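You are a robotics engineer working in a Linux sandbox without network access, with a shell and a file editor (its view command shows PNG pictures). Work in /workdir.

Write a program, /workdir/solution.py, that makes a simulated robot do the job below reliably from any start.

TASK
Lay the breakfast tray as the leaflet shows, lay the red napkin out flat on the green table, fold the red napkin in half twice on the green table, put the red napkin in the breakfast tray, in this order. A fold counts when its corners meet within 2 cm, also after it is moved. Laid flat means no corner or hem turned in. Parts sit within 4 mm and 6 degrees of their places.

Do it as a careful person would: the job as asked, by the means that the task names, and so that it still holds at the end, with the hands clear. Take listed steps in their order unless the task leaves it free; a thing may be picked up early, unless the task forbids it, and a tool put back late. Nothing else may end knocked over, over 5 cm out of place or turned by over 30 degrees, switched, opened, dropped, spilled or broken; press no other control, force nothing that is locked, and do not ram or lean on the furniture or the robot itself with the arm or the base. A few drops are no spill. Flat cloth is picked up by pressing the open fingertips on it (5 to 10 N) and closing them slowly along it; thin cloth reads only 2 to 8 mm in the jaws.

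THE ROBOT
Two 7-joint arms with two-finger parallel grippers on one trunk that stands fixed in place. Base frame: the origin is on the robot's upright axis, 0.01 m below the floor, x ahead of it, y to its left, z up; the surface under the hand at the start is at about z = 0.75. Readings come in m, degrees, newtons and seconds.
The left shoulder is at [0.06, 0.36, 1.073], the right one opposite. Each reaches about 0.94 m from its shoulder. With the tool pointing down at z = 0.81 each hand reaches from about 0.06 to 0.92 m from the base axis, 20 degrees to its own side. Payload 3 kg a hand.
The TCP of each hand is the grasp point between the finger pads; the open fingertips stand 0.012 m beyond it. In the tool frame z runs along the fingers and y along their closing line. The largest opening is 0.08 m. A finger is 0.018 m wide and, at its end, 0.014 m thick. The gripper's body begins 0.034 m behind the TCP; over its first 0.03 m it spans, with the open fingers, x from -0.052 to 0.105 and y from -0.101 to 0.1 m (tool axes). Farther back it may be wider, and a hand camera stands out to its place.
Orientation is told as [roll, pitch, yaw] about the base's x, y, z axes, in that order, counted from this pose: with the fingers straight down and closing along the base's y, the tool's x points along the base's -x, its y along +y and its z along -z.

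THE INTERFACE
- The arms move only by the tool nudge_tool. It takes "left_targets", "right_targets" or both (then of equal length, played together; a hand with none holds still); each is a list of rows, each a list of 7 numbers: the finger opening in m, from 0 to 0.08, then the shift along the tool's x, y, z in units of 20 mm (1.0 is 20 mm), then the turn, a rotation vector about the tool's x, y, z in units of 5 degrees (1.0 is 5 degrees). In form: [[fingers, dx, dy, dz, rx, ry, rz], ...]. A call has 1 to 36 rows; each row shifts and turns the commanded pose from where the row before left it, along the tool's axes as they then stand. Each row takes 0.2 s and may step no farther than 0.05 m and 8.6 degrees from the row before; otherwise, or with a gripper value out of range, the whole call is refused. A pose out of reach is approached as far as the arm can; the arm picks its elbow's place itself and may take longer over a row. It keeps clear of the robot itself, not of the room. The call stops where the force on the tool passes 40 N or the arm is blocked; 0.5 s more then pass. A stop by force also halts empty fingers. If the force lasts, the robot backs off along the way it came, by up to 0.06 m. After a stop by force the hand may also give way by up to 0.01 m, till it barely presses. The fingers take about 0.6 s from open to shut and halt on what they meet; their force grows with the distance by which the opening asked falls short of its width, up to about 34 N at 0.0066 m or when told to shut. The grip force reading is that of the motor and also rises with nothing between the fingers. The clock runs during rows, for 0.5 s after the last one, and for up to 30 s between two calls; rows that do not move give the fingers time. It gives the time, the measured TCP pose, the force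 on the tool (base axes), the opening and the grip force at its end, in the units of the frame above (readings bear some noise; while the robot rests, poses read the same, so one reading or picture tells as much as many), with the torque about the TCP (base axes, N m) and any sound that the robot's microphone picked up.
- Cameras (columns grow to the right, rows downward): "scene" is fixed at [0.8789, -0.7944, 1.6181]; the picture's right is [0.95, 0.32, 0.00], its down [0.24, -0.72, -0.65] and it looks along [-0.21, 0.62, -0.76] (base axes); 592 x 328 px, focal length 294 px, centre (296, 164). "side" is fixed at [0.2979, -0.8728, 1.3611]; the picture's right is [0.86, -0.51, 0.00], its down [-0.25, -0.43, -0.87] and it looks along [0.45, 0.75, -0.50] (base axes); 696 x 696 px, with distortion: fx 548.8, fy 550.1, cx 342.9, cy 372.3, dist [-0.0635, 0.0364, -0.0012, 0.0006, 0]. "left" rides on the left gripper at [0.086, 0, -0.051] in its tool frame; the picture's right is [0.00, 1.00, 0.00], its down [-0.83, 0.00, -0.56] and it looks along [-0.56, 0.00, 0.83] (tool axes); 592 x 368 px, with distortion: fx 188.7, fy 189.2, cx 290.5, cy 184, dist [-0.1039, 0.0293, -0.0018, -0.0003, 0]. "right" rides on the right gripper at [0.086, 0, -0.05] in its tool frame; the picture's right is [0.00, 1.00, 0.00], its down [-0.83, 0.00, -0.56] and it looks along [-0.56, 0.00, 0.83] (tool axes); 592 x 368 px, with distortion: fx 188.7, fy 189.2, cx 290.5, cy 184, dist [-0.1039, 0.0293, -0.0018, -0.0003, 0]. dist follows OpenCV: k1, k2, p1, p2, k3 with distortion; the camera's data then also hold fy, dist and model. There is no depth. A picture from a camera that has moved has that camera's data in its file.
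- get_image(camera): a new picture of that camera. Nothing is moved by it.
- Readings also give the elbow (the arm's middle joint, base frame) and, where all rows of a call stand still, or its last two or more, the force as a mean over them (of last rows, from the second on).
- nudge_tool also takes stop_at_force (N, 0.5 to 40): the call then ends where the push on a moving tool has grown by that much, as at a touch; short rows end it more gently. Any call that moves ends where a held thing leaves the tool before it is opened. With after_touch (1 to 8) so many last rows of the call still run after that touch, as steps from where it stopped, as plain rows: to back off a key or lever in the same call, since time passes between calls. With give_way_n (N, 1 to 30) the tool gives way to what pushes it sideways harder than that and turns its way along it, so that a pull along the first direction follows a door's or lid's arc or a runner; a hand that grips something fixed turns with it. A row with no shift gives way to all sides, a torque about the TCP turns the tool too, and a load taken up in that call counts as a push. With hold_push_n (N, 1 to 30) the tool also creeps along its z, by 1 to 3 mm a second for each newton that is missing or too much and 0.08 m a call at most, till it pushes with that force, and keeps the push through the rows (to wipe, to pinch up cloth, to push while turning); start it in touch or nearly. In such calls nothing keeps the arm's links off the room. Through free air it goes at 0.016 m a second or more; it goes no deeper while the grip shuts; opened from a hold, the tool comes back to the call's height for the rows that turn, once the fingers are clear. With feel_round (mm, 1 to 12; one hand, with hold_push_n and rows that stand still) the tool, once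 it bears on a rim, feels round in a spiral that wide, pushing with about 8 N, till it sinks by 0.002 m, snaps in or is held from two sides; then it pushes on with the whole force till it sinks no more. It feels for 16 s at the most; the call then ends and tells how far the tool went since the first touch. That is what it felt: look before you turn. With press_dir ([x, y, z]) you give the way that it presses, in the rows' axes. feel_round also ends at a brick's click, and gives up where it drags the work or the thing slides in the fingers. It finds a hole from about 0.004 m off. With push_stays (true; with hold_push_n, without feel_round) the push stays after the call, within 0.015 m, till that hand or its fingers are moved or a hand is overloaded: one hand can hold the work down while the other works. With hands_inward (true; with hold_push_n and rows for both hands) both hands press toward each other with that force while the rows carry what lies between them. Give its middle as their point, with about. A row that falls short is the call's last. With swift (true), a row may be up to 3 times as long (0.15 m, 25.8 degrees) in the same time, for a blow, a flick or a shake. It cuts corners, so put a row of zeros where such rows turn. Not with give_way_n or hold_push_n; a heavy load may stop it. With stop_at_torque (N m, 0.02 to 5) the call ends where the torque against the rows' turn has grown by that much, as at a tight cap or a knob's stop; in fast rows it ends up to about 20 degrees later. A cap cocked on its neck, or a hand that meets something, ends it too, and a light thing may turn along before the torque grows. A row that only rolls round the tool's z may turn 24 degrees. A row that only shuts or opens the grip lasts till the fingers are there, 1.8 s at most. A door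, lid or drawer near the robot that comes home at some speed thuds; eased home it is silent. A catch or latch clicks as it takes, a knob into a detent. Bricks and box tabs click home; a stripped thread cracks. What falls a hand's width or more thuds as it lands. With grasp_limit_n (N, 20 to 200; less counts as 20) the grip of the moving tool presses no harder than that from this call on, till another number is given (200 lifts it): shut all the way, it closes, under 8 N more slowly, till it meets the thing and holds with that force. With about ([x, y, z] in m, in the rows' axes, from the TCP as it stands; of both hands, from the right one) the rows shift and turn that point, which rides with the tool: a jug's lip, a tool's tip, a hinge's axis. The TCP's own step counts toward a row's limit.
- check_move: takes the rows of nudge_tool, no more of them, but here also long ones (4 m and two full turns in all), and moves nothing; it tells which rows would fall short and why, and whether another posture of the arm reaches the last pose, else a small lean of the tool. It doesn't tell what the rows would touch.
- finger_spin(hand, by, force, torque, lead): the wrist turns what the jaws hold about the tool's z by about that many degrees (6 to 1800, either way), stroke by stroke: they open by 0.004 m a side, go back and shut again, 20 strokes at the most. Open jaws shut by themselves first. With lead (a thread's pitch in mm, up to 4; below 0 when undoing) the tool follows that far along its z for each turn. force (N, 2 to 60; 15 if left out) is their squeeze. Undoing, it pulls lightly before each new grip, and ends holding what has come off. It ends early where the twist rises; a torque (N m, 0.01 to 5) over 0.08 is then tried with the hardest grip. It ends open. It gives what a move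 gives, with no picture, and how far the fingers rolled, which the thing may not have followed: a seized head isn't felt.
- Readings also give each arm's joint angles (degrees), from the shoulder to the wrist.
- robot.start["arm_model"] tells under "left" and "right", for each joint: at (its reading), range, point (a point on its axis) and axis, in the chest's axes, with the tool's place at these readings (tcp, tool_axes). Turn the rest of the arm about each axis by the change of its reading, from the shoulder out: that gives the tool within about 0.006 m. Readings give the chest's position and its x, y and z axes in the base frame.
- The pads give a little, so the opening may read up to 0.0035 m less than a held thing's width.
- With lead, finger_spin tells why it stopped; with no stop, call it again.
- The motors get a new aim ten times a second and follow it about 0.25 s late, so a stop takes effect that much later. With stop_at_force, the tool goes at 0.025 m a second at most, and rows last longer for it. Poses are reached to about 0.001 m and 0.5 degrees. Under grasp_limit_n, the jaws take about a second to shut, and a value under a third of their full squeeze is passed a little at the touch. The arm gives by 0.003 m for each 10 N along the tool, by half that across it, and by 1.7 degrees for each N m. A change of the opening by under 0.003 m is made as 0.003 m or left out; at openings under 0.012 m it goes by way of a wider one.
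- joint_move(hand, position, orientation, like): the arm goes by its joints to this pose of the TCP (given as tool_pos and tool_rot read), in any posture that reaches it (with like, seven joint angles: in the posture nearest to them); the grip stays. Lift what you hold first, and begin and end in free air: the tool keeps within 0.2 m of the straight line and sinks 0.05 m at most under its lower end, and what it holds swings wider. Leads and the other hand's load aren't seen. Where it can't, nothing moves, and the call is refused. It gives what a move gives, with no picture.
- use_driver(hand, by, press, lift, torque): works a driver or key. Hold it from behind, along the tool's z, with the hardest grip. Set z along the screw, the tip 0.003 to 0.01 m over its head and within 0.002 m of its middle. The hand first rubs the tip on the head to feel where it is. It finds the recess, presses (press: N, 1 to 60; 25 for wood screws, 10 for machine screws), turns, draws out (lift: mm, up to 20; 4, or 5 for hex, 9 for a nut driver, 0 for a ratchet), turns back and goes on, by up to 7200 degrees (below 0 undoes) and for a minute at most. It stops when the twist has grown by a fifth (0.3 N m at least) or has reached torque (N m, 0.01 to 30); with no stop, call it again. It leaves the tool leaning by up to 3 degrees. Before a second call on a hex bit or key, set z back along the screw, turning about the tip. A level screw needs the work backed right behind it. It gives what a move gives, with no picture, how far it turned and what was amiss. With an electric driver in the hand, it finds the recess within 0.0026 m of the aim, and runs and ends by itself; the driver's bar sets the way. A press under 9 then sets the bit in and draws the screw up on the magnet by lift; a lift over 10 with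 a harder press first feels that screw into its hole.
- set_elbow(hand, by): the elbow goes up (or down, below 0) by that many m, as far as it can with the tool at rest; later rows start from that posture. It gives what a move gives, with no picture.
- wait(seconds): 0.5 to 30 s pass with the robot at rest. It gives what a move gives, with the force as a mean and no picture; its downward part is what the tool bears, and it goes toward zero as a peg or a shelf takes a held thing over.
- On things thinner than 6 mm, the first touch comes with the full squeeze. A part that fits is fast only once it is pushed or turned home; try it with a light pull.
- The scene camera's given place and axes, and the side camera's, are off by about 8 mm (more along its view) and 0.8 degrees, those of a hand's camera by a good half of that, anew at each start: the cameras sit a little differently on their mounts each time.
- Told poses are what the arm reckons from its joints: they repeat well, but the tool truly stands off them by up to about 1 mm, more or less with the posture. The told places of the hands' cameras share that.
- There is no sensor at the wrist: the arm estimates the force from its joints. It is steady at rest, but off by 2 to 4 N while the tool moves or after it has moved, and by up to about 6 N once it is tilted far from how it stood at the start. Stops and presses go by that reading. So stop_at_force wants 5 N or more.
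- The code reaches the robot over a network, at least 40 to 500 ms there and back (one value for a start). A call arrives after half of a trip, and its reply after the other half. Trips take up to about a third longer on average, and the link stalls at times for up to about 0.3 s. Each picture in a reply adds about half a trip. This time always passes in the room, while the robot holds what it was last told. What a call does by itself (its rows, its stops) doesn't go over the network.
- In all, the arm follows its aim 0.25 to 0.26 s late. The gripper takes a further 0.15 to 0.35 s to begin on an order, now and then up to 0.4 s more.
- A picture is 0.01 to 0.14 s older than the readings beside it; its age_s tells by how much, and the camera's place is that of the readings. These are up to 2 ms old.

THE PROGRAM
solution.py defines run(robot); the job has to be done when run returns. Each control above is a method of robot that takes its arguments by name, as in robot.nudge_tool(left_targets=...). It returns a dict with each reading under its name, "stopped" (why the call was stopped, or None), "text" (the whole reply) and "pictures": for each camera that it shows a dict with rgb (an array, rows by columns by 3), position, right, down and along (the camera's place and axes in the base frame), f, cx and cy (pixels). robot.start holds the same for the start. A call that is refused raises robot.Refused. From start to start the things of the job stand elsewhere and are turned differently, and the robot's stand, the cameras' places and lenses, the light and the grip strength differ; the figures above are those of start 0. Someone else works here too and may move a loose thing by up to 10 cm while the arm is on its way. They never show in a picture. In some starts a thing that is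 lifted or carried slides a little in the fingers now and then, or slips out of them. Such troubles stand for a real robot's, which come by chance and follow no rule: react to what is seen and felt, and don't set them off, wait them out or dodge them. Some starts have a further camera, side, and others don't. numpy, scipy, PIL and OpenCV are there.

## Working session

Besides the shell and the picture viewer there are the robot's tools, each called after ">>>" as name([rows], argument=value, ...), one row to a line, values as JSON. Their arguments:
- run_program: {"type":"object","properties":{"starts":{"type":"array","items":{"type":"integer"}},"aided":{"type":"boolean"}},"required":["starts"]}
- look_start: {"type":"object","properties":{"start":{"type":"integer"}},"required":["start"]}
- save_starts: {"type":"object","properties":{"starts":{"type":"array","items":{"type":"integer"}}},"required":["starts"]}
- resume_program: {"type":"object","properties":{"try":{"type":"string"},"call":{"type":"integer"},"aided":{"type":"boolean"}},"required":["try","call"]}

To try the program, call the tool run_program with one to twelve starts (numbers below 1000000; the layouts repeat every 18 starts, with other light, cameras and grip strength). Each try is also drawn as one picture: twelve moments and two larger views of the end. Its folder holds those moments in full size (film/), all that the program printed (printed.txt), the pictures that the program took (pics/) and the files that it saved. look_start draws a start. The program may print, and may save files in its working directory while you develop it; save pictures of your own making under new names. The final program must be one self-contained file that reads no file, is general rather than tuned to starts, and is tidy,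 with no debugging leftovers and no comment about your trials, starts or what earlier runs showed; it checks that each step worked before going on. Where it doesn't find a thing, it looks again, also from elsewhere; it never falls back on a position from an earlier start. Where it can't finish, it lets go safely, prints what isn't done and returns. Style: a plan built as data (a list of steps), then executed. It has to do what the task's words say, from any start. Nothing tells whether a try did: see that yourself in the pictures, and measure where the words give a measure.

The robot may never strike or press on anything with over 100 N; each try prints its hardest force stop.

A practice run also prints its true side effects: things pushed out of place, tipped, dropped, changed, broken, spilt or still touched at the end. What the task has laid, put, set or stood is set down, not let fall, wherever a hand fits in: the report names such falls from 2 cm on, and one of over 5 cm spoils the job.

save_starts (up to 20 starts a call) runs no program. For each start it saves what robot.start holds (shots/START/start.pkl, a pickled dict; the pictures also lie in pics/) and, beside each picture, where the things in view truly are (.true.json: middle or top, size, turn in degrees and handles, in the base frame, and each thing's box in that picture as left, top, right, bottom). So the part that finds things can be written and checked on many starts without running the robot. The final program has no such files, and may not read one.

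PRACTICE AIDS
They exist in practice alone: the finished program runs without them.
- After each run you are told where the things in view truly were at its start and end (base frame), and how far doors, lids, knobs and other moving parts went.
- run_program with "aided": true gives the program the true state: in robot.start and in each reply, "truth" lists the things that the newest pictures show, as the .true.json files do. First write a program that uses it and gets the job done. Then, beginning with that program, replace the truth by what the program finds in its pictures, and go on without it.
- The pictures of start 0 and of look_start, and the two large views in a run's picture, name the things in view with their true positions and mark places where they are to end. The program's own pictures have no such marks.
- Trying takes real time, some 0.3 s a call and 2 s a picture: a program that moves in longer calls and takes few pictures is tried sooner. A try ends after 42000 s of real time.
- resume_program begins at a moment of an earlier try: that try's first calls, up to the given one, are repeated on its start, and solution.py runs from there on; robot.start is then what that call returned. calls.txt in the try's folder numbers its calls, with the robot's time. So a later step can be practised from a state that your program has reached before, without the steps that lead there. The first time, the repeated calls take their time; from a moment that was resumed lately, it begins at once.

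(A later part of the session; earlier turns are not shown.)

```bash
cd /workdir && cat src/10_base.py src/50_arms.py
```

```text
"""Lay the breakfast tray, then spread the napkin, fold it twice and put it in the tray.

The job is the list PLAN at the end of this file. Lengths are in metres and angles in degrees.
A tool pose is [x, y, z, roll, pitch, yaw] as the robot reads it; a frame is a 4 x 4 matrix.
"""
from collections import namedtuple
from contextlib import suppress
from copy import copy
from functools import cached_property
from itertools import combinations, islice, product

import cv2
import numpy as np
from scipy import ndimage
from scipy.optimize import least_squares
from scipy.spatial.distance import cdist
from scipy.spatial.transform import Rotation

HANDS = ("left", "right")
UP = np.array([0.0, 0.0, 1.0])


class Setback(Exception):
    """An attempt did not work out; the step may be tried again."""


class Blocked(Setback):
    """An arm did not get where it was sent."""


class Undone(Setback):
    """The napkin has to be laid out afresh."""


# ---------------------------------------------------------------- geometry

def norm(v):
    return np.linalg.norm(v, axis=-1)


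def unit(v):
    return v / np.maximum(norm(v), 1e-12)[..., None]


def heading(angle):
    """The level unit vector that points that many degrees left of the base's x."""
    return np.array([np.cos(np.radians(angle)), np.sin(np.radians(angle)), 0.0])


def bearing(v):
    return np.degrees(np.arctan2(v[1], v[0]))


def wrapped(angle, middle=0.0, period=360.0):
    return (angle - middle + period / 2) % period - period / 2 + middle


def angle_between(a, b):
    return np.degrees(np.arccos(np.clip(np.sum(unit(a) * unit(b), -1), -1, 1)))


def frame(rotation, origin):
    result = np.eye(4)
    result[:3, :3], result[:3, 3] = rotation, origin
    return result


def level_frame(origin, yaw=0.0, tilt=0.0):
    """A frame whose z leans by tilt toward the heading yaw."""
    return frame(Rotation.from_euler("yz", [tilt, yaw], degrees=True).as_matrix(), origin)


def shifted(start, by):
    """The frame moved by by[:3] and turned about its own origin by the rotation vector by[3:]."""
    turn = cv2.Rodrigues(np.radians(np.asarray(by[3:6], float)))[0]
    return frame(turn @ start[:3, :3], start[:3, 3] + by[:3])


def inverse(f):
    return frame(f[:3, :3].T, -f[:3, :3].T @ f[:3, 3])


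def placed(f, points):
    return np.asarray(points, float) @ f[:3, :3].T + f[:3, 3]


def pose(position, yaw=0.0, lean=0.0, roll=0.0):
    """A tool pose. A positive lean tips the hand about its closing line, camera side up."""
    return np.array([*position, roll, lean, yaw], float)


def raised(p, by):
    result = np.array(p, float)
    result[2] += by
    return result


def at_height(p, z):
    return raised(p, z - p[2])


POINTING_DOWN = np.diag([-1.0, 1.0, -1.0])


def tool_frame(p):
    return frame(Rotation.from_euler("xyz", p[3:], degrees=True).as_matrix() @ POINTING_DOWN, p[:3])


def tool_pose(f):
    return np.r_[f[:3, 3], Rotation.from_matrix(f[:3, :3] @ POINTING_DOWN).as_euler("xyz", degrees=True)]


def tipped(p, toward, angle):
    """The tool pose with its fingers swung by this angle from straight down toward a level direction."""
    return tool_pose(shifted(tool_frame(p), np.r_[0, 0, 0, angle * unit(np.cross(toward, UP))]))


def carried(p, motion):
    """The tool pose after a level motion, given as a frame."""
    return np.r_[placed(motion, p[:3]), p[3:5], p[5] + bearing(motion[:, 0])]


def box(xs, ys, zs, spacing=1.0):
    """A lattice of points that fills the box with these ranges."""
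    axes = [np.linspace(a, b, int(abs(b - a) / spacing) + 2) for a, b in (xs, ys, zs)]
    return np.array(list(product(*axes)))


def circle(radius, z, count):
    """Points and counter-clockwise tangents of a level circle round the z axis."""
    a = np.linspace(0, 2 * np.pi, count, endpoint=False)
    return (np.c_[radius * np.cos(a), radius * np.sin(a), np.full(count, z)],
            np.c_[-np.sin(a), np.cos(a), np.zeros(count)])


# ---------------------------------------------------------------- moving the arms

ROW_TIME, MAX_ROWS = 0.2, 36
SIDE = {"left": 1.0, "right": -1.0}
MIRROR = {hand: np.diag([1, side, 1, 1]) for hand, side in SIDE.items()}
MIDDLE_YAW = {"left": -60.0, "right": 60.0}
WRIST_BEHIND_TCP, WRIST_OFFSET, WRIST_REACH = 0.207, 0.088, (0.235, 0.705)
# A posture is the range in which the elbow stands outward of the line to the hand, and joint angles like it.
ELBOW_UP, ELBOW_OUT = ((-0.03, 0.06), [5, 10, 5, 105, 0, 70]), ((0.08, 0.25), [-55, 35, 85, 105, -35, 80])
ELBOW_WIDE = [-45, 50, 85, 150, -95, 65]
SQUEEZE = 21


def other(hand):
    return HANDS[1 - HANDS.index(hand)]


class Arms:
    """Moves the tools through poses given in the base frame, and takes the hands' pictures."""

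    def __init__(self, robot):
        self.robot = robot
        self.state = robot.wait(seconds=0.5)
        self.aim = {hand: self.measured(hand) for hand in HANDS}
        self.gap = {hand: self.opening(hand) for hand in HANDS}
        self.mount = {}
        for hand in HANDS:
            picture = robot.get_image(camera=hand)["pictures"][hand]
            self.mount[hand] = Mount(inverse(tool_frame(self.aim[hand])) @ camera_frame(picture))
        chest = frame(np.array(self.state["chest axes"]).T, self.state["chest position"])
        self.shoulder = {"left": placed(chest, [0.06, 0.36, 0]), "right": placed(chest, [0.06, -0.36, 0])}

    def measured(self, hand):
        return self.unwound(hand, np.r_[self.state[hand + "_tool_pos"], self.state[hand + "_tool_rot"]])

    def opening(self, hand):
        return float(np.clip(self.state[hand + "_finger_gap"], 0, OPEN))

    def shut(self, hand):
        """Shut the fingers gently; gives the width of what is between them."""
        self.jaws({hand: 0.0}, grasp_limit_n=SQUEEZE)
        return self.opening(hand)

    def force(self, hand):
        return np.array(self.state[hand + "_force"], float)

    @staticmethod
    def unwound(hand, p):
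        """The pose with its yaw counted the way round that this wrist can turn."""
        return np.r_[p[:5], wrapped(p[5], MIDDLE_YAW[hand])]

    def outward(self, hand, p):
        """The level line from the shoulder to this point or pose."""
        return at_height(p[:3] - self.shoulder[hand], 0)

    def ease(self, hand, p):
        """About how far the pose lies within the arm's range; below zero it is out of reach."""
        tool = tool_frame(p)
        pointing = tool[:3, 2]
        flange = tool[:3, 3] - WRIST_BEHIND_TCP * pointing - self.shoulder[hand]
        outward = unit(flange - (flange @ pointing) * pointing)
        stretch = norm(flange - WRIST_OFFSET * outward)
        twist = np.degrees(np.arctan2(tool[:3, 1] @ outward, -tool[:3, 0] @ outward))
        twist = abs(wrapped(twist + 45 * np.sign(MIDDLE_YAW[hand])))
        forearm = np.degrees(np.arccos(np.clip((stretch ** 2 + 0.0476) / (0.786 * stretch), -1, 1)))
        bend = angle_between(flange - WRIST_OFFSET * outward, pointing) - forearm - 12
        return min(stretch - WRIST_REACH[0], WRIST_REACH[1] - stretch, (145 - twist) / 500, (bend + 22) / 500)

    def wrist_frame(self, hand, p):
        flange = placed(tool_frame(p), [0, 0, -WRIST_BEHIND_TCP])
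        return level_frame(flange, bearing(flange - self.shoulder[hand])) @ MIRROR[hand]

    def gap_between(self, poses):
        """About how far the hands and the forearms stay apart in these poses."""
        hands = [placed(tool_frame(p), HAND_BODY) for p in poses.values()]
        forearms = [placed(self.wrist_frame(hand, p), FOREARM)[:, :2] for hand, p in poses.items()]
        return min(cdist(*hands).min(), cdist(*forearms).min() - 2 * FOREARM_RADIUS)

    def elbow_outward(self, hand):
        outward = SIDE[hand] * heading(bearing(self.outward(hand, self.aim[hand])) + 90)
        return (self.state[hand + "_elbow"] - self.shoulder[hand]) @ outward

    def set_elbow(self, hand, posture):
        """Undo the drift of the elbow, so that the forearms keep apart; the tool ends where it is."""
        (least, most), joints = posture
        if not least < self.elbow_outward(hand) < most:
            self.swing(hand, self.aim[hand], joints)

    def swing(self, hand, p, joints):
        """Go to the pose by the joints, into a posture like this one, if the robot can."""
        with suppress(self.robot.Refused):
            self.state = self.robot.joint_move(hand=hand, position=p[:3].tolist(), orientation=p[3:].tolist(),
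                                               like=joints + list(self.state[hand + "_joint angles"][len(joints):]))
            self.aim[hand] = self.measured(hand)

    def raise_elbows(self):
        """With the tools at rest, raise an elbow that has sunk toward the other arm."""
        for hand in HANDS:
            if self.elbow_outward(hand) < -0.08:
                with suppress(self.robot.Refused):
                    self.state = self.robot.set_elbow(hand=hand, by=0.2)
                    self.aim[hand] = self.measured(hand)

    def steps(self, paths, speed):
        """For each hand, its aim and then one pose a row along its path; the hands keep time."""
        stops = {hand: [self.aim[hand]] + [self.unwound(hand, p) for p in path] for hand, path in paths.items()}
        legs = np.array([np.diff(way, axis=0) for way in stops.values()])
        rows = np.maximum(norm(legs[..., :3]) / (speed * ROW_TIME), abs(legs[..., 3:]).sum(-1) / 8.4)
        counts = np.maximum(np.ceil(rows.max(axis=0) - 1e-6), 1).astype(int)
        return {hand: np.vstack([way[0]] + [np.linspace(a, b, n + 1)[1:] for a, b, n in zip(way, way[1:], counts)])
                for hand, way in stops.items()}

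    def rows(self, hand, poses):
        frames = [tool_frame(p) for p in poses]
        changes = [inverse(a) @ b for a, b in zip(frames, frames[1:])]
        return [np.r_[self.gap[hand], change[:3, 3] / 0.02,
                      Rotation.from_matrix(change[:3, :3]).as_rotvec(degrees=True) / 5].tolist()
                for change in changes]

    def can_follow(self, paths):
        targets = {}
        for hand, poses in self.steps(paths, 0.24).items():
            some = np.unique(np.linspace(0, len(poses) - 1, MAX_ROWS).round().astype(int))
            targets[hand + "_targets"] = self.rows(hand, poses[some])
        return "would fall short" not in self.robot.check_move(**targets)["text"]

    def follow(self, paths, speed, **options):
        """Play the paths; gives why the robot stopped on the way, or None. A small shortfall is made good."""
        steps = self.steps(paths, speed)
        for first in range(0, len(next(iter(steps.values()))) - 1, MAX_ROWS):
            chunk = {hand: poses[first:first + MAX_ROWS + 1] for hand, poses in steps.items()}
            short = self.play(chunk, options)
            if short and not self.state["stopped"] and all(norm((self.aim[hand] - poses[-1])[:3]) < 0.06
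                                                           for hand, poses in chunk.items()):
                short = self.play(self.steps({hand: poses[-1:] for hand, poses in chunk.items()}, 0.05), options)
            if self.state["stopped"] or short:
                return self.state["stopped"] or "the arm fell short"
        return None

    def play(self, steps, options):
        """Make one call of these steps; tells whether an arm fell short."""
        self.state = self.robot.nudge_tool(
            **{hand + "_targets": self.rows(hand, poses) for hand, poses in steps.items()}, **options)
        arrived = [self.take_aim(hand, poses) for hand, poses in steps.items()]
        return not all(arrived) and "out of reach" in self.state["text"]

    def take_aim(self, hand, poses):
        """Keep track of the commanded pose after a call; tells whether the tool got to the last pose."""
        now = self.measured(hand)
        miss = now - poses[-1]
        close = norm(miss[:3]) < 0.003 and norm(miss[3:]) < 1.5 and not self.state["stopped"]
        self.aim[hand] = poses[-1] + (0.15 if close else 1.0) * miss
        return norm(miss[:3]) < 0.012 and norm(miss[3:]) < 5

    def move(self, paths, speed=0.24, **options):
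        stopped = self.follow(paths, speed, **options)
        if stopped:
            raise Blocked(stopped)

    def go(self, hand, *poses, speed=0.24):
        self.move({hand: poses}, speed)

    def touch(self, hand, goal, force=6, speed=0.012):
        """Move toward the goal till the tool meets something; tells whether it did."""
        return self.follow({hand: [goal]}, speed, stop_at_force=force) is not None

    def jaws(self, gaps, rows=1, pause=0, slides=None, **options):
        """After a pause of rows, bring the fingers of these hands to these openings over so many rows,
        while the hands slide that far along their closing lines."""
        targets = {}
        for hand, gap in gaps.items():
            table = np.zeros((pause + rows, 7))
            table[:, 0] = np.r_[[self.gap[hand]] * pause, np.linspace(self.opening(hand), gap, rows + 1)[1:]]
            table[pause:, 2] = slides[hand] / rows / 0.02 if slides else 0
            targets[hand + "_targets"] = table.tolist()
        self.state = self.robot.nudge_tool(**targets, **options)
        self.gap.update(gaps)
        self.aim.update({hand: self.measured(hand) for hand in slides or ()})

    def glide(self, paths, gap):
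        """Follow short paths slowly and as far as the arms can, while the fingers go evenly to this opening."""
        steps, targets = self.steps(paths, 0.05), {}
        for hand, poses in steps.items():
            table = np.array(self.rows(hand, poses))
            table[:, 0] = np.linspace(self.gap[hand], gap, len(poses))[1:]
            targets[hand + "_targets"], self.gap[hand] = table.tolist(), gap
        self.state = self.robot.nudge_tool(**targets, grasp_limit_n=SQUEEZE)
        for hand, poses in steps.items():
            self.take_aim(hand, poses)
        if self.state["stopped"]:
            raise Blocked(self.state["stopped"])

    def rest(self, seconds):
        self.state = self.robot.wait(seconds=seconds)

    def look(self, hand):
        return View(self.robot.get_image(camera=hand)["pictures"][hand], self.mount[hand], self.opening(hand))
```

```bash
cd /workdir && cat src/60_bench.py src/92_fold.py
```

```text
# ---------------------------------------------------------------- the workplace

TALL, LOW, HEAP = 0.28, 0.02, 0.07
OVER_THINGS = 0.13
STANDPOINTS = [[(0.0, 0.0, 0.34), (0.09, 0.08, 0.34)],
               [(-0.06, -0.08, 0.3), (0.12, 0.0, 0.24)],
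               [(-0.05, 0.14, 0.24), (0.12, 0.15, 0.24), (0.0, -0.12, 0.34)]]


class Bench:
    """The arms, and what is known of the table and of the things on it."""

    def __init__(self, robot):
        self.robot, self.arms = robot, Arms(robot)
        self.table = self.table_half = self.tray = self.chart = self.heights = None
        self.views, self.parts, self.laid, self.tried = [], {}, set(), []
        self.napkin, self.facing, self.last_held, self.outcomes = None, 0.0, [], []

    @property
    def top(self):
        return self.table[2, 3]

    def get_bearings(self):
        """Find the table and the tray, and calibrate the hands' cameras."""
        arms = self.arms
        if min(arms.gap.values()) < OPEN:
            arms.jaws(dict.fromkeys(HANDS, OPEN))
        first = [arms.look(hand) for hand in HANDS]
        scene = View(self.robot.get_image(camera="scene")["pictures"]["scene"])
        self.table, self.table_half = find_table(first + [scene], 0.75)
        views = self.look_from_above()
        for pair in zip(first, views):
            calibrate_on_pads(pair)
        self.table, self.table_half = find_table(views, self.top)
        tray = find_tray(views, Chart(views, self.table, self.table_half - 0.02, 0.003))
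        views += self.look_at_tray(tray)
        self.tray = calibrate_on_tray(views, tray)
        if support(views[2:], tray_outline, self.tray)[0] < 0.3:
            raise Setback("the tray could not be measured")
        self.table, self.table_half = find_table(views[:2], self.tray[2, 3])
        self.map_table(views[:2])

    def look_from_above(self, ahead=0.0, aside=0.0, height=0.34):
        x, y = min(self.table[0, 3] - 0.08, 0.56) + ahead, self.table[1, 3] + 0.02 + aside
        self.arms.raise_elbows()
        self.travel({hand: pose([x - (hand == "right") * max(ahead, 0), y + 0.24 * SIDE[hand], self.top + height],
                                0, 20) for hand in HANDS})
        return [self.arms.look(hand) for hand in HANDS]

    def look_around(self, standpoints):
        return [view for standpoint in standpoints for view in self.look_from_above(*standpoint)]

    def look_at_tray(self, tray):
        views = []
        for point, yaw, lean in (([0.05, 0, 0.15], 0, 15), ([0.06, 0.05, 0.13], 60, 0)):
            self.arms.go("right", pose(placed(tray, point), bearing(tray[:, 0]) + yaw, lean))
            views.append(self.arms.look("right"))
        return views

    def survey(self, standpoints):
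        """Look over the whole table, measure the tray and chart what stands where."""
        views = self.look_around(standpoints)
        if support(views, tray_border, self.tray)[0] < 0.4:
            tray = find_tray(views, Chart(views, self.table, self.table_half - 0.02, 0.003))
            tray[2, 3] = self.top
            self.note_tray(tray)
        close = self.look_at_tray(self.tray)
        for view, part in product(close, self.laid):
            view.ignore(placed(self.parts[part], part.skin))
        _, tray = best_shift(close, tray_outline, self.tray, square_of_shifts(0.006, 0.001))
        self.note_tray(refined(close, tray_outline, tray, [0.003, 0.003, 0, 0, 0, 1], (4, 2)))
        self.map_table(views)

    def follow_tray(self, views):
        """Measure the tray anew by what shows of its border, in case it was nudged."""
        turned = [self.tray @ level_frame([0, 0, 0], turn) for turn in range(-9, 10, 3)]
        score, tray = max((best_shift(views, tray_border, tray, square_of_shifts(0.045, 0.003)) for tray in turned),
                          key=lambda result: result[0])
        if score < 0.25:
            raise Setback("the tray is not in view")
        self.note_tray(refined(views, tray_border, tray, [0.005, 0.005, 0, 0, 0, 2], (4, 2)))
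        self.map_table(self.views)

    def note_tray(self, tray):
        for part in self.laid:
            self.parts[part] = tray @ inverse(self.tray) @ self.parts[part]
        self.tray = tray

    def map_table(self, views):
        """Chart the table: how high the tray, the leaflet and other things stand on it."""
        self.views = views
        self.chart = chart = Chart(views, self.table, self.table_half - 0.012, 0.003)
        in_tray = placed(inverse(self.tray), chart.points)[..., :2]
        self.on_tray = (abs(in_tray) < TRAY_HALF + 0.004).all(-1)
        hollow = (abs(in_tray - TRAY_BED[:2]) < TRAY_BED_HALF).all(-1)
        hollow |= np.any([norm(in_tray - well[:2]) < 0.004 for well in WELLS], axis=0)
        self.ground = np.select([hollow, self.on_tray], [TRAY_FLOOR, TRAY_TOP])
        others = ndimage.binary_fill_holes(~chart.bare & ~chart.cloth & ~self.on_tray) & ~chart.cloth
        self.tall = others & (chart.distance_to(chart.opened(others, 0.05)) < 0.025)
        leaning = np.minimum(LOW + 3.2 * chart.cell * np.cumsum(self.tall, axis=0), TALL)
        low = chart.opened(others & chart.covered & (chart.distance_to(chart.cloth) > 0.025), 0.006)
        self.fixed = np.select([self.tall, low], [leaning, LOW], self.ground)
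        self.note_heights()

    def note_heights(self, without=None):
        """Make the maps of what a hand must stay above: with a narrow and with a wide berth."""
        heights = self.fixed.astype(np.float32)
        for part, where in sorted(self.parts.items(), key=lambda item: item[0] is not without):
            skin = placed(where, part.skin)
            apart = norm((self.chart.points - where[:3, 3])[..., :2]) - norm((skin - where[:3, 3])[:, :2]).max()
            if part is not without:
                heights[apart < 0] = skin[:, 2].max() - self.top
            elif skin[:, 2].min() < self.top + 0.003:
                heights[(apart < 0.03) & ~self.tall & ~self.on_tray] = 0
        self.heights = [cv2.dilate(heights, cv2.getStructuringElement(cv2.MORPH_ELLIPSE, (n, n))) for n in (3, 7, 13)]

    def clearance(self, points, berth=0):
        return (points[..., 2] - self.top - self.chart.read(self.heights[berth], points)).min()

    def room(self, hand, p):
        """By how much the pose is within reach, and the hand and its wrist clear of things and of the wall behind."""
        body = np.vstack([placed(tool_frame(p), HAND_BODY), placed(self.arms.wrist_frame(hand, p), UNDER_WRIST)])
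        return min(self.arms.ease(hand, p), self.clearance(body, 1) - 0.008, self.before_wall(body).min())

    def before_wall(self, points):
        return self.table_half[0] - 0.005 - (points - self.table[:3, 3]) @ self.table[:3, 0]

    def within_edges(self, points):
        return (self.table_half - abs(placed(inverse(self.table), points)[..., :2])).min(axis=-1)

    def reaching(self, hand, point, yaw):
        """The pose at this point with the fingers down, or leaning no more than it takes to have room there."""
        upright, outward = pose(point, yaw), self.arms.outward(hand, point)
        if self.room(hand, upright) > 0.004:
            return upright
        poses = [pose(point, yaw, lean) for lean in sorted(range(-18, 25, 3), key=abs)]
        if point[2] > self.top + 0.09 and norm(outward) > 0.5:
            poses += [tipped(upright, outward, tilt) for tilt in range(3, 61, 3)]
        return max(poses, key=lambda p: min(self.room(hand, p), 0.006))

    def times_tried(self, p):
        """How often fingers have stood about like this of late, to no avail."""
        return sum(norm(q[:2] - p[:2]) < 0.025 and abs(wrapped(q[5] - p[5], 0, 180)) < 25 for q in self.tried)

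    def aloft(self, hand, p, height):
        """The pose raised to at least this height, and moved in or out as far as the arm needs there."""
        up, outward = at_height(p, max(p[2], self.top + height)), np.r_[unit(self.arms.outward(hand, p)), 0, 0, 0]
        return max((up + by * outward for by in (0, 0.02, -0.02, 0.04, -0.04)),
                   key=lambda q: min(self.arms.ease(hand, q), 0.005))

    def route(self, hand, goal, height):
        """Up, across and down to the goal, in a bow toward the robot if something tall is in the way."""
        start, goal = self.arms.aim[hand], self.arms.unwound(hand, goal)
        up, over = (self.aloft(hand, p, height) for p in (start, goal))
        for bow in (0.0, 0.06, 0.12, 0.2):
            back = np.r_[-bow * self.table[:3, 0], 0, 0, 0]
            way = [up, 0.8 * up + 0.2 * over + back, 0.2 * up + 0.8 * over + back, over]
            passed = np.vstack([np.linspace(a, b, 8)[1:] for a, b in zip(way, way[1:])])[2:-3]
            if self.heights is None or min(self.clearance(placed(tool_frame(p), HAND_BODY), 1) for p in passed) > 0:
                break
        return way + [goal]

    def travel(self, goals, height=OVER_THINGS, speed=0.24):
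        self.arms.move({hand: self.route(hand, goal, height) for hand, goal in goals.items()}, speed)

    def untangle(self):
        """Bring the hands apart and up, and the arms into a plain posture. A wrist bent backward rises only outstretched."""
        arms = self.arms
        arms.raise_elbows()
        apart = np.r_[0.025 * unit(arms.aim["left"][:2] - arms.aim["right"][:2]), 0, 0, 0, 0]
        arms.follow({hand: [arms.aim[hand] + side * apart] for hand, side in SIDE.items()}, 0.05)
        for hand in HANDS:
            up = self.aloft(hand, pose(arms.aim[hand][:3], arms.aim[hand][5]), 0.34)
            if arms.state[hand + "_joint angles"][5] < 0:
                up = tipped(up, arms.outward(hand, up), 55)
            arms.follow({hand: [up]}, 0.1)
            if arms.aim[hand][2] > self.top + 0.3:
                arms.swing(hand, self.reaching(hand, up[:3], MIDDLE_YAW[hand]), ELBOW_UP[1])

    def parked(self, hand):
        return pose([0.36, min(0.54 * SIDE[hand], max(self.table[1, 3] + 0.6, 0.36)), self.top + 0.34])

    def send(self, hand, goal, **options):
        """Bring one hand to the goal and the other one out of its way."""
        idle = other(hand)
        if norm(self.arms.aim[idle][:2] - goal[:2]) < 0.3:
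            self.travel({idle: self.parked(idle)})
        self.travel({hand: goal, idle: self.parked(idle)}, **options)


# ---------------------------------------------------------------- folding the napkin

# The napkin is folded away from the robot, by an end that hangs over the table's near edge.
# A fold has a width, and a range that the jaws read on its layers.
Fold = namedtuple("Fold", "width reads")
FIRST_FOLD = Fold(NAPKIN, (0.001, 0.0029))
SECOND_FOLD = Fold(NAPKIN / 2, (0.00195, 0.0029))
OVERHANG, CORNER_INSET, BITE, LOOSE_GAP = 0.021, 0.02, 0.018, 0.016
# The lower fingertip scoops the hanging end up while the fingers shut. Each line tells where that tip is,
# ahead of the table's edge and above it, how far the fingers tilt ahead, their opening, and the rows to get there.
SCOOP = np.array([[-0.030, 0.020, 35, OPEN, 0],
                  [-0.028, -0.016, 35, OPEN, 5],
                  [-0.004, -0.028, 35, OPEN, 7],
                  [-0.010, -0.014, 35, OPEN, 3],
                  [-0.008, 0.004, 40, OPEN, 4],
                  [-0.008, 0.006, 35, 0.03, 10],
                  [-0.002, 0.014, 30, 0.014, 6],
                  [0.008, 0.022, 25, 0.0, 6]])
# A point on the upper front edge of the robot's own platform.
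PLATFORM_EDGE = np.array([0.165, 0, 0.744])
PALM_EDGES = box((-0.019, 0.019), (-0.104, 0.104), (-0.09, -0.034), 0.008)


def napkin_frame(bench, sheet, length, width, tolerance):
    """The frame under the middle of a napkin that ought to have this size, and its quadrangle."""
    quadrangle = sheet.quadrangle(bench.facing)
    if max(quadrangle.stray, *abs(quadrangle.sides - [length, width] * 2)) > tolerance:
        raise Undone("the napkin has lost its shape")
    corners = quadrangle.corners
    bench.napkin, bench.facing = at_height(corners.mean(axis=0), bench.top), bearing([1, -1, -1, 1] @ corners)
    return level_frame(bench.napkin, bench.facing), quadrangle


def folding_place(bench, fold):
    """A frame on the table's near edge, as squarely before the robot as the things on the table allow."""
    def cost(edge):
        cloth = placed(edge, box((0.02, NAPKIN), (-fold.width / 2, fold.width / 2), (0, 0), 0.02))
        hands = [edge @ tool_frame(pose([ahead, side * (fold.width / 2 - CORNER_INSET), 0.024], -90 * side))
                 for ahead, side in product((0.25, 0.28, 0.31), (1, -1))]
        lacking = [0.045 - bench.chart.read(off_things, cloth).min(),
                   0.015 - min(bench.clearance(placed(tool, HAND_BODY), 2) for tool in hands)]
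        return abs(placed(edge, [0.1, 0, 0])[1]) + 20 * np.maximum(lacking, 0).sum()

    off_things = bench.chart.distance_to(bench.fixed > 0)
    return min((bench.table @ level_frame([-bench.table_half[0], along, 0]) for along in np.arange(-0.3, 0.3, 0.005)),
               key=cost)


def bring_to_edge(bench, fold):
    """Slide the napkin till one end hangs over the table's edge; gives where to take that end, and the far corners.

    The end is measured while it still lies on the table, and later known by the far corners.
    """
    edge, lengths = folding_place(bench, fold), None
    roomy = folding_place(bench, FIRST_FOLD) @ level_frame([NAPKIN / 2 + 0.04, 0, 0])
    for _ in range(8):
        sheet = look_at_napkin(bench)
        middle, (corners, _, tips, *_) = napkin_frame(bench, sheet, NAPKIN - OVERHANG / 2, fold.width, 0.032)
        far, turn = corners[[0, 3]], bearing((inverse(middle) @ edge)[:, 0])
        if bench.within_edges(corners).min() > 0.008:
            near = tips[1:3] + (CORNER_INSET - 0.003) * unit(tips[2:0:-1] - tips[1:3])
            lengths = (sheet.edge[cdist(near, sheet.edge).argmin(axis=1)] - far) @ middle[:3, :3]
        motions = [roomy @ level_frame([abs(left) / 1000, 0, 0], -left) @ inverse(middle)
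                   for left in np.array([0, 0.45, 0.7, 1]) * turn if abs(turn - left) < 55]
        if lengths is not None and abs(turn) < 25:
            near = far + lengths @ middle[:3, :3].T
            if abs(placed(inverse(edge), near)[:, 0] + OVERHANG).max() < 0.005:
                return near, far
            end = level_frame(at_height(near.mean(axis=0), bench.top), bearing(near[0] - near[1]) - 90)
            motions.insert(0, edge @ level_frame([-OVERHANG - 0.002, 0, 0]) @ inverse(end))
        if not any(slide_on_table(bench, sheet, motion) for motion in motions):
            break
    shake_out(bench, look_at_napkin(bench))
    raise Undone("the napkin can't be slid to the table's edge")


class Flip:
    """The way of one hand that takes a corner at the table's edge and turns it over onto a far one.

    Its camera is on the outer side. Far from its shoulder, the fingers tilt ahead.
    """

    def __init__(self, arms, hand, edge, near, far, lean):
        self.arms, self.hand, self.side, self.far, self.lean = arms, hand, SIDE[hand], far, lean
        self.site = edge @ level_frame([0, placed(inverse(edge), near)[1], 0])

    def fingers_at(self, tip, tilt, gap=0.0):
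        """The pose in which the fingers tilt ahead and the lower one ends at this offset from the site."""
        tip, ahead = placed(self.site, tip), self.site[:3, 0]
        tilt = max(tilt, np.interp(norm(self.arms.outward(self.hand, tip)), (0.78, 0.88), (0, 24)))
        p = tipped(pose(tip, bearing(ahead) - 90 * self.side, self.lean), ahead, tilt)
        return np.r_[placed(tool_frame(p), [0, self.side * gap / 2, -FINGERTIP]), p[3:]]

    def scooping(self, ahead, above, tilt, gap):
        """The pose for a moment of the scoop: less tilted to clear the platform, less deep to clear the table."""
        for tilt in np.arange(tilt, 0, -0.5):
            p = self.fingers_at([ahead, 0, max(above, 0.006 - gap * np.sin(np.radians(tilt)))], tilt, gap)
            beyond, _, over = (placed(tool_frame(p), PALM_EDGES) - PLATFORM_EDGE).T
            if (over + 2.5 * np.maximum(beyond, 0)).min() > 0:
                break
        return p

    def carrying(self, share):
        """The pose after this share of an arc that is flat enough to leave the lower half where it lies."""
        start = np.array([SCOOP[-1, 0], 0, SCOOP[-1, 1]])
        end = at_height(placed(inverse(self.site), self.far) - [BITE, self.side * CORNER_INSET, 0], 0.012)
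        tip = start + (end - start) * (0.6 * share + 0.2 * (1 - np.cos(np.pi * share)))
        rise = 0.133 * (0.6 * (1 - abs(2 * share - 1)) + 0.4 * np.sin(np.pi * share))
        return self.fingers_at(tip + rise * UP, np.interp(share, (0, 0.35), (SCOOP[-1, 2], 0)))

    def parting(self):
        """Going on to this pose, the opened fingers lay the corner down, while the palm stays back."""
        tip = placed(inverse(self.site) @ tool_frame(self.carrying(1)), FINGERTIP * UP)
        return self.fingers_at(tip + [0.035, 0, 0.004], 18, LOOSE_GAP)


def plan_flips(arms, edge, near, far):
    """A flip for each hand. Close to its shoulder a hand leans inward, as far as the other one leaves room."""
    leans = np.interp([norm(arms.outward(hand, point)) for hand, point in zip(HANDS, near)], (0.24, 0.4), (30, 0))
    leans -= max(leans.sum() - np.degrees((norm(near[0] - near[1]) - 0.135) / 0.265), 0) / 2
    return {hand: Flip(arms, hand, edge, *details) for hand, *details in zip(HANDS, near, far, leans)}


def scoop_up(arms, flips):
    """Take the cloth that hangs over the table's edge by its two faces."""
    arms.move({hand: [flip.fingers_at([0.06, 0.02 * flip.side, 0.13], 15, OPEN)] for hand, flip in flips.items()})
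    for hand in HANDS:
        arms.swing(hand, arms.aim[hand], ELBOW_WIDE)
    arms.move({hand: [flip.scooping(*SCOOP[0, :4])] for hand, flip in flips.items()}, 0.12)
    for start, end in zip(SCOOP, SCOOP[1:]):
        moments = np.linspace(start[:4], end[:4], int(end[4]) + 1)[1:]
        arms.glide({hand: [flip.scooping(*moment) for moment in moments] for hand, flip in flips.items()}, end[3])


def fold_napkin(bench, fold):
    """Take the near corners and lay them on the far ones, which are looked at once more on the way."""
    def carry(shares):
        arms.move({hand: [flip.carrying(share) for share in shares] for hand, flip in flips.items()}, 0.08)

    arms, edge = bench.arms, folding_place(bench, fold)
    flips = plan_flips(arms, edge, *bring_to_edge(bench, fold))
    scoop_up(arms, flips)
    if not all(fold.reads[0] < arms.opening(hand) < fold.reads[1] for hand in HANDS):
        raise Setback("the fingers did not catch the hem neatly")
    carry(np.linspace(0, 0.75, 12)[1:])
    for flip, corner in product(flips.values(), Sheet(bench, [arms.look(hand) for hand in HANDS]).corners):
        if corner.squareness > SQUARE_ENOUGH and norm(corner.point - flip.far) < 0.03:
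            flip.far = corner.point
    carry(np.linspace(0.75, 1, 5)[1:])
    held = all(arms.opening(hand) > fold.reads[0] for hand in HANDS)
    arms.jaws(dict.fromkeys(HANDS, LOOSE_GAP), 5, slides={hand: side * LOOSE_GAP / 2 for hand, side in SIDE.items()})
    arms.move({hand: [flip.parting()] for hand, flip in flips.items()}, 0.04)
    bench.napkin, bench.facing = bench.napkin + NAPKIN / 4 * edge[:3, 0], bench.facing - 90
    if not held:
        raise Undone("the napkin slipped from the fingers")


def judge_fold(bench, sheet, fold):
    """Where corners do not meet, one layer stands out, and the outline is larger than half of what it was."""
    _, sides, _, stray, _ = sheet.quadrangle(bench.facing + 90)
    excess = (sides - [NAPKIN / 2, fold.width] * 2) / np.sqrt([1, 2 * fold.width / NAPKIN] * 2)
    if abs(excess).max() > 0.0105 or stray > 0.013:
        raise Undone("the fold is askew")


def check_fold(bench, fold):
    judge_fold(bench, look_at_napkin(bench), fold)
```

```bash
cd /workdir && cat src/80_cloth.py src/93_tray.py src/95_plan.py
```

```text
# ---------------------------------------------------------------- seeing the napkin

NAPKIN, DIAGONAL = 0.368, 0.52
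EDGE_STEP = 0.002
SQUARE_ENOUGH = 0.3

# A corner's sides are the directions in which the outline leaves it: onward and backward.
# Its squareness, from 0 to 1, is how much it looks like one of the napkin's own corners lying flat.
Corner = namedtuple("Corner", "point sides squareness")
# A quadrangle's corners are front left, back left, back right and front right; each side follows its corner.
# Its tips are the outline's farthest points toward them. The outline strays that far from its sides,
# and by its bluntness from its corners.
Quadrangle = namedtuple("Quadrangle", "corners sides tips stray bluntness")


def line_through(points):
    middle = points.mean(axis=0)
    direction = np.linalg.svd(points - middle, full_matrices=False)[2][0]
    return middle, direction * np.sign(direction @ (points[-1] - points[0]))


def crossing(first, second):
    """Where two lines meet, each a point and a direction."""
    (a, along_a), (b, along_b) = first, second
    return a + along_a * np.linalg.lstsq(np.c_[along_a, -along_b], b - a, rcond=None)[0][0]


class Sheet:
    """The napkin's outline as it shows from above."""

    def __init__(self, bench, views, height=0.0):
        surface = shifted(bench.table, [0, 0, height + 0.002, 0, 0, 0])
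        self.views = views
        self.chart = chart = Chart(views, surface, bench.table_half + 0.05, 0.002)
        red = chart.opened(chart.closest["red"] & ~chart.bare, 0.002)
        blurred = chart.closest["wood"] & (chart.distance_to(chart.bare) < 0.007) & (chart.distance_to(red) < 0.007)
        found = patches(ndimage.binary_fill_holes(~chart.opened(~(red | blurred), 0.004)))
        if not found or found[0].sum() * chart.cell ** 2 < 0.05 * NAPKIN ** 2:
            raise Setback("the napkin is not in view")
        self.mask = found[0]
        self.openness = self.mask.sum() * (chart.cell / NAPKIN) ** 2
        self.middle = at_height(chart.points[self.mask].mean(axis=0), bench.top)
        self.edge = self.sharpened(self.traced())
        self.depth = chart.depth_in(self.mask)
        shade = np.log(chart.rgb[..., 0] + 10)
        self.creases = abs(cv2.GaussianBlur(shade, (0, 0), 1) - cv2.GaussianBlur(shade, (0, 0), 2))
        angles = angle_between(*(np.roll(self.edge, k, axis=0) - self.edge for k in (14, -14)))
        peaks = (angles == ndimage.minimum_filter1d(angles, 21, mode="wrap")) & (angles < 150)
        corners = [self.corner_at(k) for k in np.flatnonzero(peaks)]
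        self.corners = [c for c in corners if np.cross(*c.sides)[2] > 0]

    def traced(self):
        """Evenly spaced points counter-clockwise round the mask."""
        cells = cv2.findContours(self.mask.astype(np.uint8), cv2.RETR_EXTERNAL, cv2.CHAIN_APPROX_NONE)[0][0]
        loop = ndimage.gaussian_filter1d(self.chart.point(cells[:, 0, ::-1]), 1, axis=0, mode="wrap")
        run = np.r_[0, np.cumsum(norm(np.diff(loop, axis=0)))]
        return np.array([np.interp(np.arange(0, run[-1], EDGE_STEP), run, c) for c in loop.T]).T

    def sharpened(self, edge):
        """The outline moved to where the colour is midway between the napkin's and that of the ground."""
        out = np.cross(unit(np.roll(edge, -2, axis=0) - np.roll(edge, 2, axis=0)), UP)
        across = edge[:, None] + out[:, None] * np.linspace(-0.0075, 0.0075, 16)[:, None]
        r, g, _ = sample(self.chart.rgb, self.chart.cells(across)[..., ::-1]).T
        redness = (r - g) / (r + g + 10)
        share = np.clip((redness - redness[-1] + 0.005) / (abs(redness[0] - redness[-1]) + 0.01), 0, 1)
        return edge + out * 0.016 * (share.mean(axis=0)[:, None] - 0.5)

    def corner_at(self, k):
        """The corner at this point of the outline, judged near its tip and, as that may be bent, farther off."""
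        near = (norm(self.chart.points - self.edge[k]) < 0.08) & (self.depth > 0.009)
        roughness = max(np.percentile(self.creases[near], 95) - 0.015, 0) if near.any() else 0.1
        readings = []
        for first, last, trust in ((4, 24, 1.0), (18, 42, 0.75)):
            runs = [self.edge[(k + way * np.arange(first, last)) % len(self.edge)] for way in (1, -1)]
            lines = [line_through(run) for run in runs]
            meeting, sides = crossing(*lines), np.array([along for _, along in lines])
            waviness = max(norm(np.cross(run - middle, along)).max() for run, (middle, along) in zip(runs, lines))
            flaws = [(angle_between(*sides) - 90) / 18, norm(meeting - self.edge[k]) / (first * EDGE_STEP),
                     waviness / 0.006, roughness / 0.025]
            squareness = trust * np.exp(-norm(flaws) ** 2)
            if squareness > SQUARE_ENOUGH or not readings:
                readings.append(Corner(meeting if squareness > SQUARE_ENOUGH else self.edge[k], sides, squareness))
        return max(readings, key=lambda corner: corner.squareness)

    def quadrangle(self, facing):
        """The four-sided figure closest to the outline, with its front about toward this heading."""
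        rough, _ = self.chart.rectangle(self.mask)
        rough = level_frame(rough[:3, 3], wrapped(bearing(rough[:, 0]), facing, 90))
        tips = [(placed(inverse(rough), self.edge) @ heading(way)).argmax() for way in (45, 135, 225, 315)]
        starts, ends, strays = [], [], []
        for first, last in zip(tips, np.roll(tips, -1)):
            side = np.roll(self.edge, -first, axis=0)[8:max((last - first) % len(self.edge) - 8, 12)]
            middle, along = line_through(side)
            out = np.cross(along, UP)
            offsets = (side - middle) @ out
            starts.append((middle + out * np.median(offsets[:20]), along))
            ends.append((middle + out * np.median(offsets[-20:]), along))
            strays.append(abs(offsets).max())
        corners = np.array([crossing(starts[k], ends[k - 1]) for k in range(4)])
        return Quadrangle(corners, norm(np.roll(corners, -1, axis=0) - corners), self.edge[tips], max(strays),
                          cdist(corners, self.edge).min(axis=1))

    def pinch_site(self, point, yaw, gap):
        """The place nearest to the point where both open fingertips stand on the cloth, or None."""
        sites = point + square_of_shifts(0.09, 0.002)
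        footprint = box((-0.011, 0.011), (-gap / 2 - 0.013, gap / 2 + 0.013), (0, 0), 0.05)[::2]
        depths = self.chart.read(self.depth, sites[:, None] + placed(level_frame([0, 0, 0], yaw), footprint))
        sites = sites[depths.min(axis=1) > 0.003]
        return sites[norm(sites - point).argmin()] if len(sites) else None


def is_flat(sheet, leeway=0.003):
    """Whether the napkin lies at its full size, with straight hems and no corner turned in.

    A corner that curls up still covers its place in a slanting view, and looks less blunt than it is.
    """
    corners, sides, _, stray, bluntness = sheet.quadrangle(0)
    spans = (sides[:2] + sides[2:]) / 2
    curls_up = sheet.chart.read(sheet.chart.count["red"], corners + 0.006 * unit(sheet.middle - corners)) > 0
    flaws = [NAPKIN - 0.002 - spans.mean(), NAPKIN - 0.005 - spans.min(), stray - 0.009,
             *bluntness - np.where(curls_up, 0.008, 0.0105)]
    return max(flaws) < leeway


def find_napkin(bench):
    for standpoints in STANDPOINTS:
        views = bench.look_around(standpoints)
        with suppress(Setback):
            return Sheet(bench, views).middle
    raise Setback("the napkin is nowhere to be seen")


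def look_at_napkin(bench):
    """Look down from both sides on where the napkin was last; if it isn't there, find it and look again."""
    arms = bench.arms
    arms.gap.update(dict.fromkeys(HANDS, OPEN))
    yaw = bearing(bench.table[:, 0])
    for _ in range(3):
        expected = find_napkin(bench) if bench.napkin is None else bench.napkin
        bench.napkin = None
        arms.raise_elbows()
        above = np.r_[np.clip(expected[:2], (0.4, -0.13), (0.66, 0.16)), bench.top + 0.36]
        bench.travel({hand: bench.reaching(hand, above + 0.19 * side * heading(yaw + 90), yaw - 90 * side)
                      for hand, side in SIDE.items()})
        sheet = Sheet(bench, [arms.look(hand) for hand in HANDS])
        bench.napkin = sheet.middle
        if norm(sheet.middle - expected) < 0.12:
            return sheet
    raise Setback("the napkin does not stay where it is")


# ---------------------------------------------------------------- putting the napkin in the tray

PACKET_REACH = 0.13
TIP_LENGTH = 0.021


def packet_frame(bench, sheet):
    """The twice folded napkin's frame: under its middle, x toward the tip in which the creases meet."""
    return napkin_frame(bench, sheet, NAPKIN / 2, NAPKIN / 2, 0.04)[0] @ level_frame([0, 0, 0], -45)


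def look_down(bench, where):
    """Look straight down on this frame with the right hand's camera."""
    yaw = bearing(bench.tray[:, 0]) + 45
    bench.arms.gap["right"] = OPEN
    bench.send("right", pose(at_height(where[:3, 3], bench.top + 0.2) + 0.055 * heading(yaw), yaw, 20))
    return [bench.arms.look("right")]


def slide_packet(bench, packet, *goals):
    """Press on the middle of the folded napkin, which holds its layers together, and slide it through these frames."""
    def comfort(hand):
        stretches = [norm(bench.arms.outward(hand, where[:3, 3])) for where in (packet, *goals)]
        return min(min(stretches) - EASY_RANGE[0], EASY_RANGE[1] - max(stretches), 0.05) - 0.03 * SIDE[hand]

    hand, turn = max(HANDS, key=comfort), bearing((goals[-1] @ inverse(packet))[:, 0])
    press = Lift(bench, {hand: Pinch(pose(packet[:3, 3] + UP * FINGERTIP, MIDDLE_YAW[hand] - turn / 2), OPEN)}, 0)
    press.get_ready(ELBOW_OUT)
    press.press_and_slide({hand: [goal @ inverse(packet) for goal in goals]})
    bench.napkin, bench.facing = goals[-1][:3, 3], bench.facing + turn


def comb_corners(bench):
    """Slide the folded napkin's loose corners out over the table's edge and back, so that none stays tucked under."""
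    def room_on_way(spot):
        return bench.chart.read(off_things, np.linspace(packet[:3, 3], spot[:3, 3], 5)[1:]).min()

    packet = packet_frame(bench, look_at_napkin(bench))
    off_things = bench.chart.distance_to(bench.fixed > 0)
    spot = max((bench.table @ level_frame([PACKET_REACH + 0.02 - bench.table_half[0], along, 0])
                for along in np.arange(-0.3, 0.3, 0.02)), key=room_on_way)
    slide_packet(bench, packet, spot, spot @ level_frame([-0.02 - PACKET_REACH / 2, 0, 0]), spot)


def draw_over_rim(bench, sheet, entered):
    """Take the folded napkin's tip, where all layers hang together, from both sides and draw it low into the tray."""
    way = bearing(entered[:, 0])
    edge = placed(inverse(entered), sheet.edge)
    along = edge[:, 0].max() - TIP_LENGTH
    across = edge[edge[:, 0] > along - 0.01, 1]
    site = at_height(placed(entered, [along, (across.min() + across.max()) / 2, 0]), bench.top + FINGERTIP)
    lift = Lift(bench, {"right": Pinch(pose(site, way + 180), OPEN)}, way)
    lift.get_ready(ELBOW_OUT)
    lift.take(Lift.nip)
    end = np.r_[placed(entered, [PACKET_REACH - TIP_LENGTH - 0.005, 0, 0])[:2], TRAY_FLOOR + 0.022, way]
    left = norm((end - lift.place)[:2])
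    lift.lead(behind(lift.place, 0, 0.04), behind(end, 0.8 * left, 0.065), behind(end, 0.45 * left, 0.065),
              behind(end, 0.15 * left, 0.045), end, speed=0.05)
    lift.check()
    bench.arms.jaws({"right": OPEN}, 4)
    lift.rise()


def by_the_bed(bench, inward=0.0, aside=0.0, turn=0.0):
    """A frame near the middle of the tray's bed; its x points the way that the napkin comes in."""
    return bench.tray @ level_frame([TRAY_BED[0], 0, 0], -90) @ level_frame([inward, aside, 0], turn)


def put_napkin_in_tray(bench):
    """Slide the folded napkin up to the tray, draw it in tip first and turn it square, so that no layer hangs free."""
    packet = packet_frame(bench, look_at_napkin(bench))
    bench.follow_tray(look_down(bench, by_the_bed(bench)))
    progress = (inverse(by_the_bed(bench)) @ packet)[0, 3]
    if progress < -TRAY_HALF[1] - NAPKIN / 4:
        waiting = by_the_bed(bench, -TRAY_HALF[1] - 0.04 - PACKET_REACH, -0.01)
        slide_packet(bench, packet, waiting)
        packet = waiting
    if progress < -0.04:
        draw_over_rim(bench, Sheet(bench, look_down(bench, packet)), by_the_bed(bench, -0.01, -0.01))
    for _ in range(3):
        sheet = Sheet(bench, look_down(bench, by_the_bed(bench)), TRAY_FLOOR)
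        bench.follow_tray(sheet.views)
        packet = packet_frame(bench, sheet)
        if abs(placed(inverse(by_the_bed(bench)), sheet.edge)[:, :2]).max() < TRAY_HALF[1]:
            return judge_fold(bench, sheet, SECOND_FOLD)
        goal = by_the_bed(bench, turn=45)
        turn = bearing((goal @ inverse(packet))[:, 0])
        slide_packet(bench, packet, packet @ level_frame([0, 0, 0], 0.7 * turn), goal)
    raise Undone("the napkin does not lie within the tray")


# ---------------------------------------------------------------- the plan

# After a setback, the work goes on so many steps back.
Step = namedtuple("Step", "name action arguments attempts back", defaults=[0])

PLAN = [
    Step("find the table and the tray", Bench.get_bearings, (), 3),
    Step("stand the juice glass in the tray", lay_part, (GLASS, 0), 10),
    Step("stand the egg cup in the tray", lay_part, (CUP, 1), 10),
    Step("stand the honey jar in the tray", lay_part, (JAR, 2), 10),
    Step("stand the salt shaker in the tray", lay_part, (SHAKER, 3), 10),
    Step("set the egg in its cup", lay_part, (EGG, CUP), 10),
    Step("chart the cleared table", Bench.survey, (STANDPOINTS[0],), 3),
    Step("lay the napkin out flat", spread_napkin, (), 100),
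    Step("fold the napkin in half", fold_napkin, (FIRST_FOLD,), 30),
    Step("check the first fold", check_fold, (FIRST_FOLD,), 30),
    Step("fold the napkin in half again", fold_napkin, (SECOND_FOLD,), 40),
    Step("check the second fold", check_fold, (SECOND_FOLD,), 30),
    Step("comb the napkin's corners out", comb_corners, (), 30),
    Step("check the folded napkin", check_fold, (SECOND_FOLD,), 30),
    Step("put the napkin in the tray", put_napkin_in_tray, (), 20),
]
PATIENCE = 14000


def free_hands(bench):
    """Set down whatever the hands still hold, open them and raise them clear."""
    arms = bench.arms
    if bench.table is None:
        return
    arms.rest(1.0)
    holding = [hand for hand in HANDS if arms.gap[hand] == 0 and arms.opening(hand) > 0.001]
    if holding and bench.napkin is not None:
        middle = np.mean([arms.aim[hand][:3] for hand in holding], axis=0)
        if middle[2] > bench.top + OVER_THINGS:
            arms.follow({hand: [arms.aim[hand] + np.r_[(bench.napkin - middle)[:2], 0, 0, 0, 0]] for hand in holding}, 0.1)
    if holding:
        arms.follow({hand: [at_height(arms.aim[hand], min(arms.aim[hand][2], bench.top + 0.04))] for hand in holding},
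                    0.025, stop_at_force=8)
    shut = [hand for hand in HANDS if arms.gap[hand] == 0]
    if shut:
        arms.jaws({hand: min(arms.opening(hand) + 0.025, OPEN) for hand in shut}, 3)
    arms.follow({hand: [bench.aloft(hand, arms.aim[hand], OVER_THINGS)] for hand in HANDS}, 0.1)


def run(robot):
    bench = Bench(robot)
    attempts, current = [0] * len(PLAN), 0
    while current < len(PLAN) and attempts[current] < PLAN[current].attempts and bench.arms.state["time_s"] < PATIENCE:
        step = PLAN[current]
        attempts[current] += 1
        try:
            step.action(bench, *step.arguments)
            current += 1
        except (Setback, robot.Refused) as trouble:
            print(f"{step.name}: {trouble}")
            free_hands(bench)
            if isinstance(trouble, Blocked) and bench.heights is not None:
                bench.untangle()
            current -= step.back
            if isinstance(trouble, Undone):
                current = [step.action for step in PLAN].index(spread_napkin)
    if bench.table is not None:
        bench.arms.follow({hand: bench.route(hand, bench.parked(hand), OVER_THINGS) for hand in HANDS}, 0.24)
    for step in PLAN[current:]:
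        print("not done:", step.name)
```

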